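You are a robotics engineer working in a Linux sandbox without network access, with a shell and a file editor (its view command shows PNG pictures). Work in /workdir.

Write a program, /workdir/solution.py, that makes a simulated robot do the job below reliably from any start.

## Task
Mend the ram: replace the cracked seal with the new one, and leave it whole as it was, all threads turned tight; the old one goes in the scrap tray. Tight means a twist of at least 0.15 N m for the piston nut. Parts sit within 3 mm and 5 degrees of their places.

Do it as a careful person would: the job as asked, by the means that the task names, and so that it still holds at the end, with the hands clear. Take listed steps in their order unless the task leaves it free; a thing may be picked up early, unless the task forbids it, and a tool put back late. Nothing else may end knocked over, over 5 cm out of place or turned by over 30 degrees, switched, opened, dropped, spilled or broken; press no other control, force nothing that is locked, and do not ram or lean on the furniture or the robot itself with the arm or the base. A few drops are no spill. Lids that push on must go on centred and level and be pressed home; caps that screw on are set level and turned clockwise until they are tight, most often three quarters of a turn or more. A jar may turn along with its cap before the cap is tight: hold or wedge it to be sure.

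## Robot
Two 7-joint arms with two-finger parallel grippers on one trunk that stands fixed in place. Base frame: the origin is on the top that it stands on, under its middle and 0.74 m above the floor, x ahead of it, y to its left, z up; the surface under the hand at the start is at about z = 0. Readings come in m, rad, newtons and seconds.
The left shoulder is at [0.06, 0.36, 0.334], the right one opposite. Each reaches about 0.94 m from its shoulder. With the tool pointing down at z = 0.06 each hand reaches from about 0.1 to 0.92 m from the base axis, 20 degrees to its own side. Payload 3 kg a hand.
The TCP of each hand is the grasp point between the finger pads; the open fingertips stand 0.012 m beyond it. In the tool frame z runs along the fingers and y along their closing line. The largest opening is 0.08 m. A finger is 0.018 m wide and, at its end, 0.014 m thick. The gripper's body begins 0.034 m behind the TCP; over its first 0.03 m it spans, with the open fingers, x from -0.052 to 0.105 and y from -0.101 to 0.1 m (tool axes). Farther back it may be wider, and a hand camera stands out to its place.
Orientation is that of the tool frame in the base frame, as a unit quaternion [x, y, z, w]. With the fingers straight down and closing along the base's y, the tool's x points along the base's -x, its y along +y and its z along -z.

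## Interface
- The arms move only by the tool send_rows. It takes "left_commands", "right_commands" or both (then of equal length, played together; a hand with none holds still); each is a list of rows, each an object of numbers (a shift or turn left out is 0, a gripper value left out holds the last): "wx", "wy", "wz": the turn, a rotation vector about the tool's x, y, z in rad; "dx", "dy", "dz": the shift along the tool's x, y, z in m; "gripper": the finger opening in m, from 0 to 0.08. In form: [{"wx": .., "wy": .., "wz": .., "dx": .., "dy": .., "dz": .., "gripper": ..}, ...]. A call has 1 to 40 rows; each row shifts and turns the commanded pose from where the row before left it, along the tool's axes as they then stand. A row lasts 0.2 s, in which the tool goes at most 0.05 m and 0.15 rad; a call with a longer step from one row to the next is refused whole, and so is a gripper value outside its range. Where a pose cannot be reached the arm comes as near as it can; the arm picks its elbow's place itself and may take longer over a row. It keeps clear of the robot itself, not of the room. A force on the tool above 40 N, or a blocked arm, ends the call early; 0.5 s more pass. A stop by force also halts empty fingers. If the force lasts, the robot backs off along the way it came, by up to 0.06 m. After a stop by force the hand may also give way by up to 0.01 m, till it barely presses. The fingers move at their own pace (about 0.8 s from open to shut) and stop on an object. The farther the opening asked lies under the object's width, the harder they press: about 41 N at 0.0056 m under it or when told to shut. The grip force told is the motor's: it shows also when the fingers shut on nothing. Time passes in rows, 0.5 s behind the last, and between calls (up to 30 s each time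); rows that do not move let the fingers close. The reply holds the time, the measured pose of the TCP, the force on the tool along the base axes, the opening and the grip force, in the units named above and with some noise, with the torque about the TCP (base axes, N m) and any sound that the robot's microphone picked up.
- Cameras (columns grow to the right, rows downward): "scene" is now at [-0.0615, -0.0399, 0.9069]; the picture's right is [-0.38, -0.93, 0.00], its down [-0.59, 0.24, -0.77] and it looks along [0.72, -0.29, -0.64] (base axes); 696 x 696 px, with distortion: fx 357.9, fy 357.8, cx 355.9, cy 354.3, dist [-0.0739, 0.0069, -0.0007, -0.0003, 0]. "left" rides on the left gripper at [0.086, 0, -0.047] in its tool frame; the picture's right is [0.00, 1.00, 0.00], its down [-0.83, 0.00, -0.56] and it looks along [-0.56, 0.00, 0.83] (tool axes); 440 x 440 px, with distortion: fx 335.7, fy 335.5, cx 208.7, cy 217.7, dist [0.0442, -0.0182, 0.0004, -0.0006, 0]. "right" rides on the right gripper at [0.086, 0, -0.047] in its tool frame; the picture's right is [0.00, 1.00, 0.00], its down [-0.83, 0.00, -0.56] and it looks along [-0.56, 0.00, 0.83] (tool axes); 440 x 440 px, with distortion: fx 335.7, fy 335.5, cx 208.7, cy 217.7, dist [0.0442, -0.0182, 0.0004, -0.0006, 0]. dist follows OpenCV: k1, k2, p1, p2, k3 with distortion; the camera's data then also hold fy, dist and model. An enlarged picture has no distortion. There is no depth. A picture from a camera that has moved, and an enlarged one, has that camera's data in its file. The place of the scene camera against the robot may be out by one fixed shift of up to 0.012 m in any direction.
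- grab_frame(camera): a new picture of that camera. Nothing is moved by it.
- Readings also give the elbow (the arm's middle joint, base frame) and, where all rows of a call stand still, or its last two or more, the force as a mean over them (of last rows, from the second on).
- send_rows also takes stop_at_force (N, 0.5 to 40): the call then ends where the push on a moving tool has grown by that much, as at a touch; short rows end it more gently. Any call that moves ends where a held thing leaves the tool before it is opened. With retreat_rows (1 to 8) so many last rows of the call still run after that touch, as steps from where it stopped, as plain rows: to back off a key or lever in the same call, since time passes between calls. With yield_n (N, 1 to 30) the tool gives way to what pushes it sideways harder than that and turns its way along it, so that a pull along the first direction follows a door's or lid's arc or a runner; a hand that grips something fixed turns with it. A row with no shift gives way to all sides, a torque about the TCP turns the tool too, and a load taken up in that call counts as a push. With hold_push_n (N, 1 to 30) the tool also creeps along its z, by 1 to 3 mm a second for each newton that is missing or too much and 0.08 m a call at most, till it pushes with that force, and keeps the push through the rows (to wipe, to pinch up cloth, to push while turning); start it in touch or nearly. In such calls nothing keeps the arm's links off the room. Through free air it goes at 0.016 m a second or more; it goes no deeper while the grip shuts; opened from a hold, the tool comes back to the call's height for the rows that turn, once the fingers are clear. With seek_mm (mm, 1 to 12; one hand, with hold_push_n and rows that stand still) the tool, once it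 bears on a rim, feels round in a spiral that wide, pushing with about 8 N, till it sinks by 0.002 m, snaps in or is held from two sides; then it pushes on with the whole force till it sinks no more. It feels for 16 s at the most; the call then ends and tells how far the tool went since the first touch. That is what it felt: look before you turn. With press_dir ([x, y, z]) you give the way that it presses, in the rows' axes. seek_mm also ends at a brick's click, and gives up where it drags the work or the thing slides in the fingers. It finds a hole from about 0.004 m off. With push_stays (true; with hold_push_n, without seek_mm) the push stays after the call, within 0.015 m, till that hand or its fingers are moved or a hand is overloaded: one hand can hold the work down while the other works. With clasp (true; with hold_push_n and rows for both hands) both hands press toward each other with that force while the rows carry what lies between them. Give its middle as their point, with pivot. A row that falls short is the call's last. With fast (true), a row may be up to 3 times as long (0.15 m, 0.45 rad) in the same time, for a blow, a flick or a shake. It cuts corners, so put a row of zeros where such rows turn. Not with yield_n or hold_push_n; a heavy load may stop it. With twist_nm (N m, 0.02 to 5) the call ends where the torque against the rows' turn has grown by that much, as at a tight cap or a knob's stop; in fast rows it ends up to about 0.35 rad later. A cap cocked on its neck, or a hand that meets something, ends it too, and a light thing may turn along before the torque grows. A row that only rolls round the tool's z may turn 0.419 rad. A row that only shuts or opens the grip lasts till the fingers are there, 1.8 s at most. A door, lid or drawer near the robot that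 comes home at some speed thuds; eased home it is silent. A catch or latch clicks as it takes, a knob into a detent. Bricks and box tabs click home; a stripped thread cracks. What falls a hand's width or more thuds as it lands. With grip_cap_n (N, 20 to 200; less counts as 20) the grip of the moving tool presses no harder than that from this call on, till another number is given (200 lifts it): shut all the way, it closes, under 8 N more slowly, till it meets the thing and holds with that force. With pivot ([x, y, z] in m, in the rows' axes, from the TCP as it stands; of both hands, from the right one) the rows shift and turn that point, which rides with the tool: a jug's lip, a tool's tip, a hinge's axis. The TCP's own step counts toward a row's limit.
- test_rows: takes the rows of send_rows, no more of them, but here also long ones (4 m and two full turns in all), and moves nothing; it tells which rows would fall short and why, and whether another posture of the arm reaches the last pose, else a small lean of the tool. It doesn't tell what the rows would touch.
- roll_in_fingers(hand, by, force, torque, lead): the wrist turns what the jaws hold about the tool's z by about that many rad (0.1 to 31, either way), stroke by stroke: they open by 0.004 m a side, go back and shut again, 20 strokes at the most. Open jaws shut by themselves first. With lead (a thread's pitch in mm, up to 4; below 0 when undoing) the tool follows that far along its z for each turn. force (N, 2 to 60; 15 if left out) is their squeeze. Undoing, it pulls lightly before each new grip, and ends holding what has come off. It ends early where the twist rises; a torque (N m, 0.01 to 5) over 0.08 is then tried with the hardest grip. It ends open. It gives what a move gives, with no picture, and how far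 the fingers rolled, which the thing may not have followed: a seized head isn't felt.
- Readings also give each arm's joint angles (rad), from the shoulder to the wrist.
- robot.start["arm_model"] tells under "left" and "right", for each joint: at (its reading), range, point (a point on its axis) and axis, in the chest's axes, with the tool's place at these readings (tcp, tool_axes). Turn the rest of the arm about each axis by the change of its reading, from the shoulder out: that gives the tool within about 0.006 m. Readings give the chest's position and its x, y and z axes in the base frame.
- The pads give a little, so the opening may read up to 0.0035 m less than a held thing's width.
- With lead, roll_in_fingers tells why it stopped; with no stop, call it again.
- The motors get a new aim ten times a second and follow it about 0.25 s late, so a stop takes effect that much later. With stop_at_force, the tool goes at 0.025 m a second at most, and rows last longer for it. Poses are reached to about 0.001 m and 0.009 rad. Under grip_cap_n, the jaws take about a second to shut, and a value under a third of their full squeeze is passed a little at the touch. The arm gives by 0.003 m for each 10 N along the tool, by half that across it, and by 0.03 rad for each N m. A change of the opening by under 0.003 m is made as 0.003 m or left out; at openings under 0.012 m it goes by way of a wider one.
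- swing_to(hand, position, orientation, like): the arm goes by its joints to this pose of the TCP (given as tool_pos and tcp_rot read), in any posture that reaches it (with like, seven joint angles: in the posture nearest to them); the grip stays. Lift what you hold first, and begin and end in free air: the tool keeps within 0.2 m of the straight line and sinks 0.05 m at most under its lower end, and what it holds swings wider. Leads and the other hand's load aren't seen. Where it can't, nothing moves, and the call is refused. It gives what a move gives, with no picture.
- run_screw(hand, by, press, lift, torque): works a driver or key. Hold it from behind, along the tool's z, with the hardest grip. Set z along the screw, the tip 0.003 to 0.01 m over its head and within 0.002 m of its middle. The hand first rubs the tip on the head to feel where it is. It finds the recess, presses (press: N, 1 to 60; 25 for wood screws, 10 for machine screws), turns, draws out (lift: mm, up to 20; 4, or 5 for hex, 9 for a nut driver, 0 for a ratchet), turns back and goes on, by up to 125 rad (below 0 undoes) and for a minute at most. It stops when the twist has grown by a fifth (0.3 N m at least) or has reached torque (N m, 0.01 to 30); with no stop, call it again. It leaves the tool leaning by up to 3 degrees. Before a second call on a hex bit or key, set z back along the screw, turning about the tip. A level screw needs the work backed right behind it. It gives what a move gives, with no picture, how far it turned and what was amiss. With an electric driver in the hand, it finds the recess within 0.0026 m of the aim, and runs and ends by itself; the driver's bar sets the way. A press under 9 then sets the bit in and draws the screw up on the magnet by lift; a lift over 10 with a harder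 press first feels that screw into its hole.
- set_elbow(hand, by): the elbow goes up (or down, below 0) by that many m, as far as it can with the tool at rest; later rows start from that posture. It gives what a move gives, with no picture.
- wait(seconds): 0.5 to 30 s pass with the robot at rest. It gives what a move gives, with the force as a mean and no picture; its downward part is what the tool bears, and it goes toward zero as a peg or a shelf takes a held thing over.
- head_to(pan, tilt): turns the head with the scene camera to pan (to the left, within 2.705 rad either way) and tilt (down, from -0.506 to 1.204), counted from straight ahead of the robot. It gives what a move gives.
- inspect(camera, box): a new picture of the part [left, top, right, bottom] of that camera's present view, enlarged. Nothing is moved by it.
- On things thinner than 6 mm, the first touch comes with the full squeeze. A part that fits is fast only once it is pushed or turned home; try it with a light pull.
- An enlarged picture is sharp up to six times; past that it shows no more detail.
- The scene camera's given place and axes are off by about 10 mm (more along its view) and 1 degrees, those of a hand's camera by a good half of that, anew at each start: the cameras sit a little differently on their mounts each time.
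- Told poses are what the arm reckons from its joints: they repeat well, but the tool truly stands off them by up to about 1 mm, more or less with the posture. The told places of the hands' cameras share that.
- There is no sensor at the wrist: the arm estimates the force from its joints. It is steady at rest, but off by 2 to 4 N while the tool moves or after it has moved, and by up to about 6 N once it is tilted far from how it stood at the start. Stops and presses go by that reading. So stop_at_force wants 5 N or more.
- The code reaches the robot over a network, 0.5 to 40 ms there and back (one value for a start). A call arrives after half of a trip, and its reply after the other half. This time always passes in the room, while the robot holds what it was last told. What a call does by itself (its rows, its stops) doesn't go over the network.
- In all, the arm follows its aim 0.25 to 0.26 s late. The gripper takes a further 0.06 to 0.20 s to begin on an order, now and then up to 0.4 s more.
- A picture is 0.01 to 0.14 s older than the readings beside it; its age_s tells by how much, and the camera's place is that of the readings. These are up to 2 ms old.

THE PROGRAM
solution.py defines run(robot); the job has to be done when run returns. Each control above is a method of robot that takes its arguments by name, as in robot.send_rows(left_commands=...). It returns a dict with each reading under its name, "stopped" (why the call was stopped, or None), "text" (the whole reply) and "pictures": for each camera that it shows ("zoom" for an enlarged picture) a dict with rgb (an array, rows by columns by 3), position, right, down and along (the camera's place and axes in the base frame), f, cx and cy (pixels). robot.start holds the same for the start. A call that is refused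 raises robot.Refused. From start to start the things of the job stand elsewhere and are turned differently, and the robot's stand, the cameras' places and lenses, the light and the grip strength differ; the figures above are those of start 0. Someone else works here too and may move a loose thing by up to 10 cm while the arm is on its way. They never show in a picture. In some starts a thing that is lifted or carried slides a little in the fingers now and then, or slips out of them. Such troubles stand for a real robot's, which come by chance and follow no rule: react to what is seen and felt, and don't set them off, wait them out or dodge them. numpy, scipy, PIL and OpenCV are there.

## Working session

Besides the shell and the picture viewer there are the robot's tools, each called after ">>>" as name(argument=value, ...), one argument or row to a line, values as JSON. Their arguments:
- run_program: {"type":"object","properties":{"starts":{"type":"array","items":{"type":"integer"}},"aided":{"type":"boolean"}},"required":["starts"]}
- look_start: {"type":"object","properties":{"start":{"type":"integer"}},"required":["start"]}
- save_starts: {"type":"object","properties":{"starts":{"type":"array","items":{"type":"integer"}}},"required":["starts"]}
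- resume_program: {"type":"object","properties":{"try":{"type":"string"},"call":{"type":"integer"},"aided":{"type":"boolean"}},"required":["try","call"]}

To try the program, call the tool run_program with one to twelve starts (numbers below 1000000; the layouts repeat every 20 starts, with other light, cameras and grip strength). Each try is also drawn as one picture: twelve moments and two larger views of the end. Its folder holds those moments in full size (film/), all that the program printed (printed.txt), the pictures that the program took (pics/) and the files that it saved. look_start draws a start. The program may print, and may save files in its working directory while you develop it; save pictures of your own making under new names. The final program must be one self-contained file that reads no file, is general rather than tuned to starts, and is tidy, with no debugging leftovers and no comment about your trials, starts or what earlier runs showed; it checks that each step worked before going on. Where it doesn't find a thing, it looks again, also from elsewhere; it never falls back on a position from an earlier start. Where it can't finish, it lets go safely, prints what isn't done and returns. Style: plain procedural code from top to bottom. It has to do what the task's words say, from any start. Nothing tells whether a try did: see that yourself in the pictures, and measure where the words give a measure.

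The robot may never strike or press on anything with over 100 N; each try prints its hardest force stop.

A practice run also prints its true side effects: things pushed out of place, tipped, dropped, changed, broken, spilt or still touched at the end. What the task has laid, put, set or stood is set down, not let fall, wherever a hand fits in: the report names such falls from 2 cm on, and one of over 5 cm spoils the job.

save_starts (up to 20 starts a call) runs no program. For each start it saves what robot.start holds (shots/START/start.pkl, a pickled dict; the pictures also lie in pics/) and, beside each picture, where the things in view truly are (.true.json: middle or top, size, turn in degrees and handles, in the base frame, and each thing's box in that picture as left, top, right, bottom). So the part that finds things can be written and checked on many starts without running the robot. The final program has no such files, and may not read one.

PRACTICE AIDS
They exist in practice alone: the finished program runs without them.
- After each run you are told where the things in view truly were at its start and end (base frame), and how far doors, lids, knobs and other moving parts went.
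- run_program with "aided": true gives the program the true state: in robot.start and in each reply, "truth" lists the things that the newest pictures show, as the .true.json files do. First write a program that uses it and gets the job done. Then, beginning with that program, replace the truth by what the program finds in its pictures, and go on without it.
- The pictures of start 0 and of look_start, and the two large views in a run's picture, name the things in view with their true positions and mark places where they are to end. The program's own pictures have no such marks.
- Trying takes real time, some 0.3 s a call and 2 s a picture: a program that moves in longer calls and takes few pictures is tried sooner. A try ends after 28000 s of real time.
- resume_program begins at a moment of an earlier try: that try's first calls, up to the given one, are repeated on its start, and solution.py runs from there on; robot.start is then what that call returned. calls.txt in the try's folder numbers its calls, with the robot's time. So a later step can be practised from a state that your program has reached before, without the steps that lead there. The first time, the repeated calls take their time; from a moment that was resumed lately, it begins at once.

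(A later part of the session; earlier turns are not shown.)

```bash
cd /workdir && cat dev/src/40_see.py dev/src/50_find.py dev/hooks.py dev/mk.sh dev/off.py dev/e8.py
```

```text
# ---------------------------------------------------------------- pictures

def picture(camera, box=None):
    """A new picture as log colours, with its camera and what of the hand is in the way."""
    reply = call('grab_frame', camera=camera) if box is None else call('inspect', camera=camera, box=box)
    return view_of(camera, next(iter(reply['pictures'].values())))


def view_of(camera, shot):
    colours = np.log(cv2.GaussianBlur(np.asarray(shot['rgb'], np.float32), (0, 0), 0.8) + 12)
    tool = ORIGIN if camera == 'scene' else pose_of(camera)
    screens = [] if camera == 'scene' else finger_boxes(tool, opening_of(camera) - 0.003)
    return dict(camera=camera, colours=colours, focal=np.array([shot['f'], shot.get('fy', shot['f'])]),
                centre=np.array([shot['cx'], shot['cy']]), lens=np.array(shot.get('dist', [0.0] * 5)),
                place=np.array(shot['position']), tool=tool[1], screens=screens, fields={},
                axes=turned(turn_of(np.column_stack([shot['right'], shot['down'], shot['along']]))))


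def eye_of(view, change=0.0):
    """The camera's pose, corrected for how it sits on its mount."""
    mount = MOUNT[view['camera']] + change
    return view['place'] + view['tool'] @ mount[:3], turned(view['tool'] @ mount[3:]) @ view['axes']


def project(view, points, eye=None):
    place, axes = eye or eye_of(view)
    local = (points - place) @ axes
    depth = np.maximum(local[..., 2], 0.01)
    x, y = np.clip(local[..., 0] / depth, -1.6, 1.6), np.clip(local[..., 1] / depth, -1.6, 1.6)
    k1, k2, p1, p2, _ = view['lens']
    square = x * x + y * y
    swell = 1 + square * (k1 + k2 * square)
    return np.stack([x * swell + 2 * p1 * x * y + p2 * (square + 2 * x * x),
                     y * swell + 2 * p2 * x * y + p1 * (square + 2 * y * y)], -1) * view['focal'] + view['centre']


def in_frame(view, pixels):
    return ((pixels > 3) & (pixels < len(view['colours']) - 4)).all(-1)


def sample(image, pixels):
    """Values of an image at pixels (two axes of them); zero outside."""
    return cv2.remap(image, np.ascontiguousarray(pixels, np.float32), None, cv2.INTER_LINEAR)


def pixels_per_metre(view, place):
    eye = eye_of(view)
    return view['focal'][0] / max((place - eye[0]) @ eye[1][:, 2], 0.05)


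def close_up(place, radius, view):
    """An enlarged picture from the head of what lies round a place in a full one."""
    size = len(view['colours'])
    half = np.clip(radius * pixels_per_metre(view, place), size / 12, size / 2)
    middle = np.clip(project(view, place), half, size - half)
    return picture('scene', [int(value) for value in (*(middle - half), *(middle + half))])


def in_sight(eye, points, solids):
    """Which points have nothing between them and a camera's place."""
    length = np.linalg.norm(eye - points, axis=-1)
    way, free = (eye - points) / length[:, None], np.ones(len(points), bool)
    for thing in solids:
        size = np.linalg.norm(thing['half'] + [thing['radius'], thing['radius'], 0])
        nearest = ((thing['middle'] - points) * way).sum(1)
        near = free & (np.linalg.norm(points + way * nearest[:, None] - thing['middle'], axis=1) < size)
        if near.any():
            steps = np.clip(nearest[near, None] + np.linspace(-size, size, 60), 0.001, length[near, None])
            free[near] = (distance(points[near, None] + steps[..., None] * way[near, None], thing) > -0.0004).all(1)
    return free


def tones(view, colours):
    """Redness, blueness and lightness of log colours, counted from those of the bench's wood."""
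    red, green, blue = np.moveaxis(colours - WOOD[view['camera']], -1, 0)
    return red - green, blue - green, green


def has_colour(view, colour):
    """A picture that is 1 where the view has a colour."""
    if colour not in view['fields']:
        red, blue, light = tones(view, cv2.GaussianBlur(view['colours'], (0, 0), 0.8))
        grey = (red < -0.1) & (red > -0.5) & (blue > 0.17) & (blue < 0.68)
        view['fields'][colour] = {
            'wood': (np.abs(red - 0.02) < 0.12) & (blue > -0.2) & (blue < 0.15) & (np.abs(light + 0.1) < 0.6),
            'blue': (red < -0.42) & (blue > 0.58), 'red': (red > 0.45) & (blue > 0.12),
            'orange': (red > 0.3) & (blue < 0.0), 'brown': (red > -0.1) & (red < 0.4) & (blue < 0.15),
            'steel': grey, 'dark': grey & (light < -0.25), 'white': grey & (light > 0.05)}[colour].astype(np.float32)
    return view['fields'][colour]


def learn_wood(view, middle):
    spots = grid_round(middle, 0.3, 0.01)
    pixels = project(view, spots)
    colours = sample(view['colours'], pixels[None])[0][in_frame(view, pixels)]
    warmth = colours[:, 0] - colours[:, 2]
    low, high = np.percentile(warmth, (50, 90))
    WOOD[view['camera']] = np.median(colours[(warmth >= low) & (warmth <= high)], 0)


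def grid_round(middle, radius, step):
    ticks = np.arange(-round(radius / step), round(radius / step) + 1) * step
    spots = np.stack(np.broadcast_arrays(ticks[:, None], ticks[None], 0.0), -1).reshape(-1, 3)
    return middle + spots[np.linalg.norm(spots, axis=1) <= radius + 1e-9]


# ---------------------------------------------------------------- outlines, and laying them on pictures

def rim(radius, height, count, middle=(0, 0)):
    """An outline is an array of points, each with the edge's direction."""
    angles = circle_of(count)
    return np.stack([radius * heading(angles) + (*middle, height), heading(angles + np.pi / 2)], 1)


def polygon(corners, count):
    corners = np.array(corners, float)
    sides = np.roll(corners, -1, 0) - corners
    points = corners[:, None] + sides[:, None] * np.linspace(0.12, 0.88, count)[:, None]
    return np.stack([points, np.broadcast_to(unit(sides)[:, None], points.shape)], 2).reshape(-1, 2, 3)


def oblong(x, y, height, count, middle=(0, 0)):
    return polygon(np.array([(x, y, 0), (-x, y, 0), (-x, -y, 0), (x, -y, 0)]) + (*middle, height), count)


def hexagon(height, count):
    return polygon(NUT_FLATS / np.sqrt(3) * heading(circle_of(6) + np.pi / 6) + UP * height, count)


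def placed(outline, pose):
    return outline @ pose[1].T + [pose[0], (0, 0, 0)]


def edge_field(view, blur):
    """How clearly, and which way, edges run at each pixel (as a doubled angle)."""
    if blur not in view['fields']:
        down, across = np.gradient(view['colours'], axis=(0, 1))
        xx, yy, xy = (across * across).sum(2), (down * down).sum(2), (across * down).sum(2)
        field = np.dstack([yy - xx, -2 * xy]) / (xx + yy + EDGE ** 2)[..., None]
        view['fields'][blur] = cv2.GaussianBlur(field, (0, 0), blur)
    return view['fields'][blur]


def edge_scores(view, outline, places, axes, slack):
    """For one turn and many places: how well an outline lies on edges, give or take some slack."""
    field = edge_field(view, round(max(0.6, 0.5 * slack * pixels_per_metre(view, places.mean(0))), 1))
    points, along = np.moveaxis(outline @ axes.T, 1, 0)
    scores = []
    for first in range(0, len(places), 4000):
        spots = places[first:first + 4000, None] + points
        pixels = project(view, spots)
        x, y = np.moveaxis(unit(project(view, spots + 1e-3 * along) - pixels), -1, 0)
        found = sample(field, pixels)
        scores.append((found[..., 0] * (x * x - y * y) + found[..., 1] * 2 * x * y).mean(1))
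    return np.concatenate(scores)


def colour_shares(view, colour, points, places):
    return np.concatenate([sample(has_colour(view, colour), project(view, places[first:first + 4000, None] + points)).mean(1)
                           for first in range(0, len(places), 4000)])


def best_poses(view, outline, choices, slack, count, apart):
    """The few poses, some way apart, that lay an outline best. A choice is (places, axes)."""
    ranked = []
    for places, axes in choices:
        if len(places):
            scores = edge_scores(view, outline, places, axes, slack)
            ranked += [(scores[k], (places[k], axes)) for k in np.argsort(-scores)[:20]]
    poses = []
    for _, pose in sorted(ranked, key=lambda entry: -entry[0]):
        if len(poses) < count and all(np.linalg.norm(pose[0] - other[0]) + 0.025 * np.linalg.norm(pose[1][:, 2] - other[1][:, 2]) > apart
                                      for other in poses):
            poses.append(pose)
    return poses


def match_edges(view, outline, eye, reach):
    """For each point of an outline: the nearest clear edge across it, its normal and its strength."""
    pixels = project(view, outline[:, 0], eye)
    along = unit(project(view, outline[:, 0] + 1e-4 * outline[:, 1], eye) - pixels)
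    normals = along[:, ::-1] * (1, -1)
    steps = np.arange(-reach - 1, reach + 1.01, 0.5)
    across = np.clip(pixels[:, None] + steps[:, None] * normals[:, None], 0, len(view['colours']) - 1)
    profile = sample(view['colours'], across)
    slope = np.linalg.norm(profile[:, 2:] - profile[:, :-2], axis=2)
    sideways = np.linalg.norm(sample(view['colours'], across + along[:, None] / 2) - sample(view['colours'], across - along[:, None] / 2), axis=2)
    peak = (slope[:, 1:-1] >= np.maximum(slope[:, :-2], slope[:, 2:])) & (slope[:, 1:-1] > 1.7 * sideways[:, 2:-2])
    index = np.argmax(peak * np.sqrt(np.minimum(slope[:, 1:-1], 6 * EDGE)) * np.exp(-(steps[2:-2] / reach) ** 2), 1)
    each = np.arange(len(index))
    before, strength, after = (slope[each, index + k] for k in range(3))
    offset = steps[index + 2] + np.clip(0.25 * (before - after) / np.minimum(before - 2 * strength + after, -1e-6), -0.5, 0.5)
    return pixels + offset[:, None] * normals, normals, strength * peak[each, index]


def fit(views, outline, body, pose, spread, slack, solids=(), frame=LEVEL):
    """Lays an outline on the edges of some views, and tells the pose, the share of the outline in
    sight that found an edge, and the share in sight.

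    body(pose) gives the solids of the thing itself. spread is how far the pose may be off (shift
    and turn, in the axes of frame); six more numbers let the camera's mount be corrected too.
    """
    spread = np.pad(np.array(spread, float), (0, 12 - len(spread)))
    free, change = np.flatnonzero(spread), np.zeros(12)

    def pose_with(change):
        return pose[0] + frame @ change[:3], turned(frame @ change[3:6]) @ pose[1]

    def misses(change):
        points = placed(outline, pose_with(change))[:, 0]
        return np.concatenate([((project(view, points[seen], eye_of(view, change[6:])) - targets) * normals).sum(1)
                               for view, seen, targets, normals, _, _ in matches])

    for share in (1, 0.6, 0.35, 0.2, 0):
        edges, matches = placed(outline, pose_with(change)), []
        for view in views:
            eye, scale = eye_of(view, change[6:]), pixels_per_metre(view, pose[0])
            seen = in_frame(view, project(view, edges[:, 0], eye))
            seen[seen] = in_sight(eye[0], edges[seen, 0], [*body(pose_with(change)), *solids, *view['screens']])
            if seen.any():
                reach = max(2.0, round(share * slack * scale), round(0.0007 * scale))
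                matches.append((view, seen, *match_edges(view, edges[seen], eye, reach), np.full(seen.sum(), reach)))
        if not matches:
            return pose, 0.0, 0.0
        strength, reach = (np.concatenate([match[k] for match in matches]) for k in (4, 5))
        for _ in range(3):
            miss = misses(change)
            effect = np.column_stack([(misses(change + 1e-5 * np.eye(12)[k]) - miss) / 1e-5 for k in free])
            weight = np.minimum(strength / (2 * EDGE), 1) ** 2 / (1 + (3.5 * miss / reach) ** 2) / reach ** 2
            change[free] -= np.linalg.solve(effect.T @ (effect * weight[:, None]) + np.diag(spread[free] ** -2),
                                            effect.T @ (weight * miss) + change[free] / spread[free] ** 2)
    found = (np.abs(misses(change)) < 0.5 * reach) & (strength > 0.8 * EDGE)
    MOUNT[views[0]['camera']] += change[6:]
    return pose_with(change), found.mean(), len(found) / len(outline) / len(views)


# ---------------------------------------------------------------- finding things

def viewpoints(hand, place, distances, leans, outline=None):
    """Poses from which the hand's camera looks at a place, as (cost, pose, joints), easiest first."""
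    azimuths = circle_of(24)
    axes = np.concatenate([pointing(azimuths, lean) for lean in np.radians(leans) for _ in distances])
    away = np.tile(np.repeat(distances, len(azimuths)), len(leans))[:, None]
    eyes = place - away * (axes @ (-0.6, 0, 0.8))
    places, solids = eyes - axes @ (0.086, 0, -0.047), bench_solids()
    joints, cost = postures(hand, places, axes, 0.08, solids)
    if outline is not None:
        for k in np.flatnonzero(np.isfinite(cost)):
            cost[k] += 8 * (1 - in_sight(eyes[k], outline, solids).mean())
    return [(cost[k], (places[k], axes[k]), joints[k]) for k in np.argsort(cost) if np.isfinite(cost[k])]


def look_round(hand, choices, count, unlike):
    """Pictures from some of the viewpoints; unlike(pose, pose) tells how much a second one adds."""
    rest(OTHER[hand])
    views, taken, choices = [], [], list(choices)
    for _ in range(count + 4):
        if len(views) == count or not choices:
            break
        worth = [min([unlike(pose, other) for other in taken], default=0.0) - cost
                 - 0.1 * np.abs(joints - joints_of(hand)).max() for cost, pose, joints in choices]
        _, pose, joints = choices.pop(int(np.argmax(worth)))
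        if travel(hand, pose, joints):
            call('wait', seconds=0.5)
            views.append(picture(hand))
            taken.append(pose)
    return views



# ======== development hooks
import pickle, builtins, time, traceback
np.set_printoptions(precision=4, suppress=True, linewidth=200)
DEV = dict(n=0, truth={}, t0=time.time())
def log(*a):
    with open('log.txt', 'a') as f: builtins.print(f"[{STATE.get('readings',{}).get('time',0):6.1f}]", *a, file=f)
def note(*a): log(*a)
_call = call
def call(control, **arguments):
    try: r = _call(control, **arguments)
    except STATE['robot'].Refused as e:
        log('REFUSED', control, str(e)[:200]); raise
    DEV['calls'] = DEV.get('calls', 0) + 1
    for t in r.get('truth', []):
        if t['name'] in ('guide ring', 'backing ring') and 0.065 < t['centre'][2] < 0.083 and 'ram' in FIXED and np.linalg.norm(np.array(t['centre'][:2]) - FIXED['ram'][0][:2]) < 0.02: continue
        DEV['truth'][t['name']] = t
    DEV['last truth'] = r.get('truth', [])
    extra = ' | '.join(l for l in r['text'].split('\n') if l.startswith(('stopped', 'heard', 'fingers', 'strokes')) or 'short' in l)
    if extra: log(f"   #{DEV['calls']} {control}: {extra[:330]}")
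    return r
_view_of = view_of
def view_of(camera, shot):
    import sys
    DEV['n'] += 1; v = _view_of(camera, shot); f = sys._getframe(2); tag = f.f_code.co_name
    if tag in ('look_round', 'close_up'): tag = f.f_back.f_code.co_name
    v['n'] = DEV['n']
    pickle.dump(dict(pic=shot, cam=camera, r={k: x for k, x in STATE['readings'].items() if k != 'pictures'}, truth=DEV.get('last truth', []),
                     FIXED=FIXED, LYING=LYING, MOUNT=MOUNT, WOOD=WOOD, ARMS=ARMS, STATE={k: x for k, x in STATE.items() if k not in ('robot', 'readings', 'free')}),
                open(f"s{DEV['n']:03d}_{tag}.pkl", 'wb'))
    return v
def traced(name):
    f = globals()[name]
    def g(*a, **k):
        t = time.time(); r = f(*a, **k)
        log(' ', name, a[0] if a and isinstance(a[0], str) else '', '->', r if isinstance(r, (bool, np.bool_)) else '', pose_of(a[0])[0], joints_of(a[0]), f'{time.time()-t:.0f}s'); return r
    globals()[name] = g
for _n in ('glide', 'swing'): traced(_n)
#!/bin/bash
# mk.sh [final|dev] extra...
cd /workdir/dev; m=$1; shift
if [ $m = final ]; then cat src/*.py > ../solution.py; else cat src/*.py hooks.py "$@" > ../solution.py; fi
python -m py_compile ../solution.py && wc -l ../solution.py; rm -rf ../__pycache__
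"""offline helpers: load the sources, build a world from the truth"""
import glob,json,pickle,time,sys
for f in sorted(glob.glob('/workdir/dev/src/*.py')): exec(compile(open(f).read(),f,'exec'))
np.set_printoptions(precision=3,suppress=True,linewidth=220)
def world(i):
    st=pickle.load(open(f'/workdir/shots/{i}/start.pkl','rb'))
    for h in OTHER: load_arm(h,st)
    d={}
    for c in ('scene','left','right'):
        for t in json.load(open(f'/workdir/shots/{i}/pics/000_{c}.true.json'))['things']: d[t['name']]=t
    FIXED.clear(); LYING.clear(); STATE['on rod']=[NUT]+RINGS+[OLD_SEAL]
    P=lambda t:(np.array(t.get('centre',t.get('top')))*[1,1,0],turned(UP*np.radians(t['yaw'])))
    FIXED['ram']=P(d['piston nut']); FIXED['tray']=P(d['ram scrap']); c,R=P(d['leaflet']); FIXED['leaflet']=(c-R@[0,0.0965,0],R)
    if 'seal block' in d: FIXED['block']=P(d['seal block'])
    LYING[NEW_SEAL]=(np.array(d['new seal']['centre']),LEVEL)
    return d
def run(robot):
    STATE.update(robot=robot, readings=robot.start); STATE['on rod']=[NUT]+RINGS+[OLD_SEAL]
    for h in OTHER: load_arm(h, robot.start)
    for c in ('scene','left','right'): MOUNT[c]=np.zeros(6)
    d={t['name']:t for t in robot.start['truth']}
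    P=lambda t:(np.array(t.get('centre',t.get('top')))*[1,1,0],turned(UP*np.radians(t['yaw'])))
    FIXED['ram']=P(d['piston nut']); FIXED['tray']=P(d['ram scrap']); c,R=P(d['leaflet']); FIXED['leaflet']=(c-R@[0,0.0965,0],R)
    for h in OTHER: rest(h)
    call('head_to',pan=-0.3,tilt=1.05); v=picture('scene'); close_up(FIXED['ram'][0],0.42,v)
    seal=np.array(d['new seal']['centre'])
    for h in OTHER:
        ch=viewpoints(h,FIXED['ram'][0]+UP*0.08,(0.25,),(48,10))
        log(h,len(ch))
        look_round(h,ch,4,lambda a,b:1.5*np.linalg.norm(turn_of(a[1].T@b[1])))
        if h=='right':
            ch=viewpoints(h,FIXED['tray'][0],(0.3,),(48,30,10)); look_round(h,ch,1,None)
    ch={h:viewpoints(h,seal,(0.2,0.28),(48,30,10),seal+UP*0.005+0.025*heading(circle_of(12))) for h in OTHER}
    h=min(ch,key=lambda h:ch[h][0][0] if ch[h] else 99); log('seal',h,ch[h][0][0])
    look_round(h,ch[h],2,lambda a,b:4*min(0.6,np.linalg.norm((a[1]-b[1])@[-0.6,0,0.8])))
    rest(h)
```

```bash
cd /workdir && for s in 0 7 4; do echo == $s; cat runs/014_start$s/log.txt; ls runs/014_start$s; done; cat pk.py
```

```text
== 0
[   2.7]   swing right -> True [ 0.1146 -0.848   0.4073] [ 0.009 -0.618 -1.201  1.998 -0.513  1.506  0.304] 2s
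[   5.7]   swing left -> True [0.1145 0.8476 0.4067] [ 0.005 -0.616 -1.201  2.    -0.511  1.504  0.309] 2s
[   7.0] right 43
[  14.3]   glide right -> True [0.5305 0.0088 0.2308] [ 1.023  0.55  -0.182  1.623 -0.579  1.517 -0.792] 4s
[  21.5]   glide right -> True [ 0.5686 -0.1283  0.23  ] [ 0.71   0.274 -0.536  2.11   1.086  1.215  0.855] 3s
[  27.2]   glide right -> True [ 0.5153 -0.0697  0.241 ] [ 0.965  0.185 -0.428  2.066  0.14   1.079  0.201] 3s
[  34.4]   glide right -> True [ 0.5852 -0.0502  0.2413] [ 0.656  0.215 -0.119  2.087 -0.047  0.674 -2.824] 4s
[  38.4]   glide right -> True [ 0.813  -0.1032  0.2146] [ 0.654  0.754 -0.379  1.468 -0.122  0.546 -2.368] 2s
[  39.5] left 40
[  45.6]   swing right -> True [ 0.1153 -0.848   0.4069] [ 0.012 -0.611 -1.204  1.997 -0.51   1.508  0.305] 3s
[  53.5]   glide left -> True [ 0.5493 -0.0235  0.2413] [ 0.873  0.377 -0.195  1.784 -0.07   1.1   -0.85 ] 5s
[  61.8]   glide left -> True [0.5505 0.0102 0.2292] [ 0.845  0.232 -0.367  2.173  1.342  0.812  1.052] 5s
[  67.5]   glide left -> True [ 0.5134 -0.0589  0.2424] [ 1.009  0.387 -0.332  1.777  0.262  1.147  0.564] 3s
[  75.6]   glide left -> True [ 0.479  -0.0607  0.2296] [ 1.07   0.173 -0.213  2.25  -1.401  0.579 -1.091] 5s
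[  76.6] seal left 0.0018769334517858584
[  79.3]   glide left -> True [ 0.4434 -0.1833  0.1842] [ 1.189  0.457 -0.138  1.95  -1.237  0.7   -1.084] 2s
[  84.0]   glide left -> True [ 0.5553 -0.1477  0.1932] [ 0.784  0.642  0.065  1.501 -0.246  1.019 -1.395] 3s
[  90.4]   swing left -> True [0.1149 0.848  0.4061] [ 0.009 -0.616 -1.203  2.    -0.511  1.503  0.312] 2s
calls.txt
film
film.png
log.txt
pics
printed.txt
s001_run.pkl
s002_run.pkl
s003_run.pkl
s004_run.pkl
s005_run.pkl
s006_run.pkl
s007_run.pkl
s008_run.pkl
s009_run.pkl
s010_run.pkl
s011_run.pkl
s012_run.pkl
s013_run.pkl
solution.py
== 7
[   2.6]   swing right -> True [ 0.115  -0.8476  0.4071] [ 0.009 -0.614 -1.203  1.998 -0.51   1.508  0.307] 2s
[   5.8]   swing left -> True [0.115  0.8473 0.4073] [ 0.007 -0.607 -1.203  1.997 -0.504  1.508  0.304] 2s
[   6.9] right 9
[  13.1]   glide right -> True [ 0.2266 -0.0887  0.2304] [ 0.836  0.009  0.192  2.354 -0.014  1.62  -0.01 ] 3s
[  17.9]   glide right -> True [ 0.2519 -0.1854  0.2306] [ 0.466 -0.398 -0.154  2.812  0.557  1.372  0.571] 2s
[  21.6]   glide right -> True [ 0.2586 -0.1314  0.2298] [ 0.653 -0.087  0.005  2.477  0.293  1.548  0.267] 1s
[  24.5]   glide right -> True [ 0.2511 -0.1145  0.2298] [ 0.712 -0.035  0.072  2.412  0.19   1.585  0.171] 1s
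[  28.5]   glide right -> True [ 0.3457 -0.3303  0.1996] [ 0.424 -0.042 -0.176  2.515 -0.215  1.487 -0.162] 2s
[  29.6] left 20
[  34.6]   swing right -> True [ 0.1169 -0.8476  0.4071] [ 0.016 -0.614 -1.204  1.997 -0.51   1.51   0.309] 2s
[  42.0]   glide left -> True [ 0.2575 -0.167   0.228 ] [0.681 0.557 0.408 1.655 0.374 1.574 0.717] 5s
[  50.1]   glide left -> True [ 0.225  -0.1604  0.2424] [ 0.511  0.103  0.789  2.246 -0.321  0.763 -1.885] 5s
[  61.1]   glide left -> True [ 0.208  -0.0813  0.2294] [ 0.646 -0.209  0.571  2.665  1.77   0.539  0.977] 7s
[  64.8]   glide left -> True [ 0.2518 -0.115   0.2301] [0.518 0.14  0.44  2.271 0.916 1.077 0.881] 2s
[  65.8] seal left 0.0018573041379172607
[  68.9]   glide left -> True [ 0.2466 -0.0316  0.1952] [0.508 0.276 0.424 2.15  0.391 1.435 0.494] 2s
[  72.4]   glide left -> True [ 0.1868 -0.0212  0.2103] [ 0.606 -0.003  0.52   2.382  0.307  1.223  0.429] 2s
[  78.5]   swing left -> True [0.1152 0.8478 0.4068] [ 0.014 -0.613 -1.206  1.995 -0.51   1.51   0.305] 2s
calls.txt
film
film.png
log.txt
pics
printed.txt
s001_run.pkl
s002_run.pkl
s003_run.pkl
s004_run.pkl
s005_run.pkl
s006_run.pkl
s007_run.pkl
s008_run.pkl
s009_run.pkl
s010_run.pkl
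s011_run.pkl
s012_run.pkl
s013_run.pkl
solution.py
== 4
[   2.9]   swing right -> True [ 0.1149 -0.8479  0.4071] [ 0.014 -0.616 -1.204  1.997 -0.511  1.51   0.309] 2s
[   6.0]   swing left -> True [0.1154 0.8474 0.4066] [ 0.009 -0.613 -1.201  2.    -0.51   1.506  0.311] 2s
[   7.4] right 16
[  13.2]   glide right -> True [ 0.339  -0.1841  0.2267] [ 0.796  0.045 -0.248  2.32   0.028  1.616  0.012] 3s
[  18.1]   glide right -> True [ 0.241  -0.1577  0.2305] [ 1.19  -0.347  0.056  2.77  -0.59   1.388 -0.539] 2s
[  24.8]   glide right -> True [ 0.3254 -0.2696  0.2292] [ 0.487 -0.316 -0.525  2.709  0.436  1.36   0.586] 3s
[  30.4]   glide right -> True [ 0.2938 -0.1509  0.2302] [ 0.955 -0.056 -0.037  2.44  -0.293  1.557 -0.264] 3s
[  35.2]   glide right -> True [ 0.4613 -0.4955  0.1991] [ 0.457  0.271 -0.592  2.176 -0.349  1.435 -0.52 ] 3s
[  36.2] left 35
[  40.2]   swing right -> True [ 0.1142 -0.8478  0.4066] [-0.014 -0.586 -1.197  2.004 -0.485  1.491  0.288] 1s
[  48.7]   glide left -> True [ 0.2934 -0.1873  0.2426] [ 0.738  0.328  0.506  1.894 -0.326  1.094 -0.696] 6s
[  57.0]   glide left -> True [ 0.3113 -0.1572  0.2299] [0.646 0.162 0.353 2.264 1.237 0.716 1.054] 5s
[  62.7]   glide left -> True [ 0.2446 -0.2011  0.2421] [ 0.866  0.312  0.386  1.897 -0.002  1.087  0.719] 3s
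[  69.8]   glide left -> True [ 0.3077 -0.2379  0.2421] [ 0.564  0.415  0.696  1.894 -0.515  0.845 -2.136] 5s
[  70.9] seal left 0.009117514627911768
[  82.0]   glide left -> True [ 0.1149 -0.1383  0.118 ] [0.796 0.452 0.445 2.183 0.724 1.016 0.684] 9s
[  85.5]   glide left -> True [ 0.0796 -0.147   0.1308] [0.977 0.353 0.435 2.21  0.422 0.885 0.826] 2s
[  90.2]    #54 send_rows: left hand out of reach, approached as far as the arm can: row 3 (row 3: the arm would meet the other arm; short by 0.011 m and 0.0 rad)
[  94.0]   swing left -> True [0.1154 0.8475 0.4069] [ 0.01  -0.614 -1.203  1.998 -0.511  1.508  0.309] 3s
calls.txt
film
film.png
log.txt
pics
printed.txt
s001_run.pkl
s002_run.pkl
s003_run.pkl
s004_run.pkl
s005_run.pkl
s006_run.pkl
s007_run.pkl
s008_run.pkl
s009_run.pkl
s010_run.pkl
s011_run.pkl
s012_run.pkl
s013_run.pkl
solution.py
#!/usr/bin/env python3
"""pk.py out cols size pkl... : montage of saved shots"""
import sys,pickle
from PIL import Image,ImageDraw
out,cols,size=sys.argv[1],int(sys.argv[2]),int(sys.argv[3]); fs=sys.argv[4:]
rows=(len(fs)+cols-1)//cols
im=Image.new('RGB',(cols*size,rows*size))
for i,f in enumerate(fs):
    a=Image.fromarray(pickle.load(open(f,'rb'))['pic']['rgb']).resize((size,size),Image.LANCZOS)
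    ImageDraw.Draw(a).text((3,3),f.split('/')[-1][:-4],fill=(255,255,0))
    im.paste(a,((i%cols)*size,(i//cols)*size))
im.save(out)
```

```bash
cd /workdir && python pk.py v/a.png 5 380 runs/014_start7/s0*.pkl && python pk.py v/b.png 5 380 runs/014_start4/s0*.pkl
```

```text
(no output)
```

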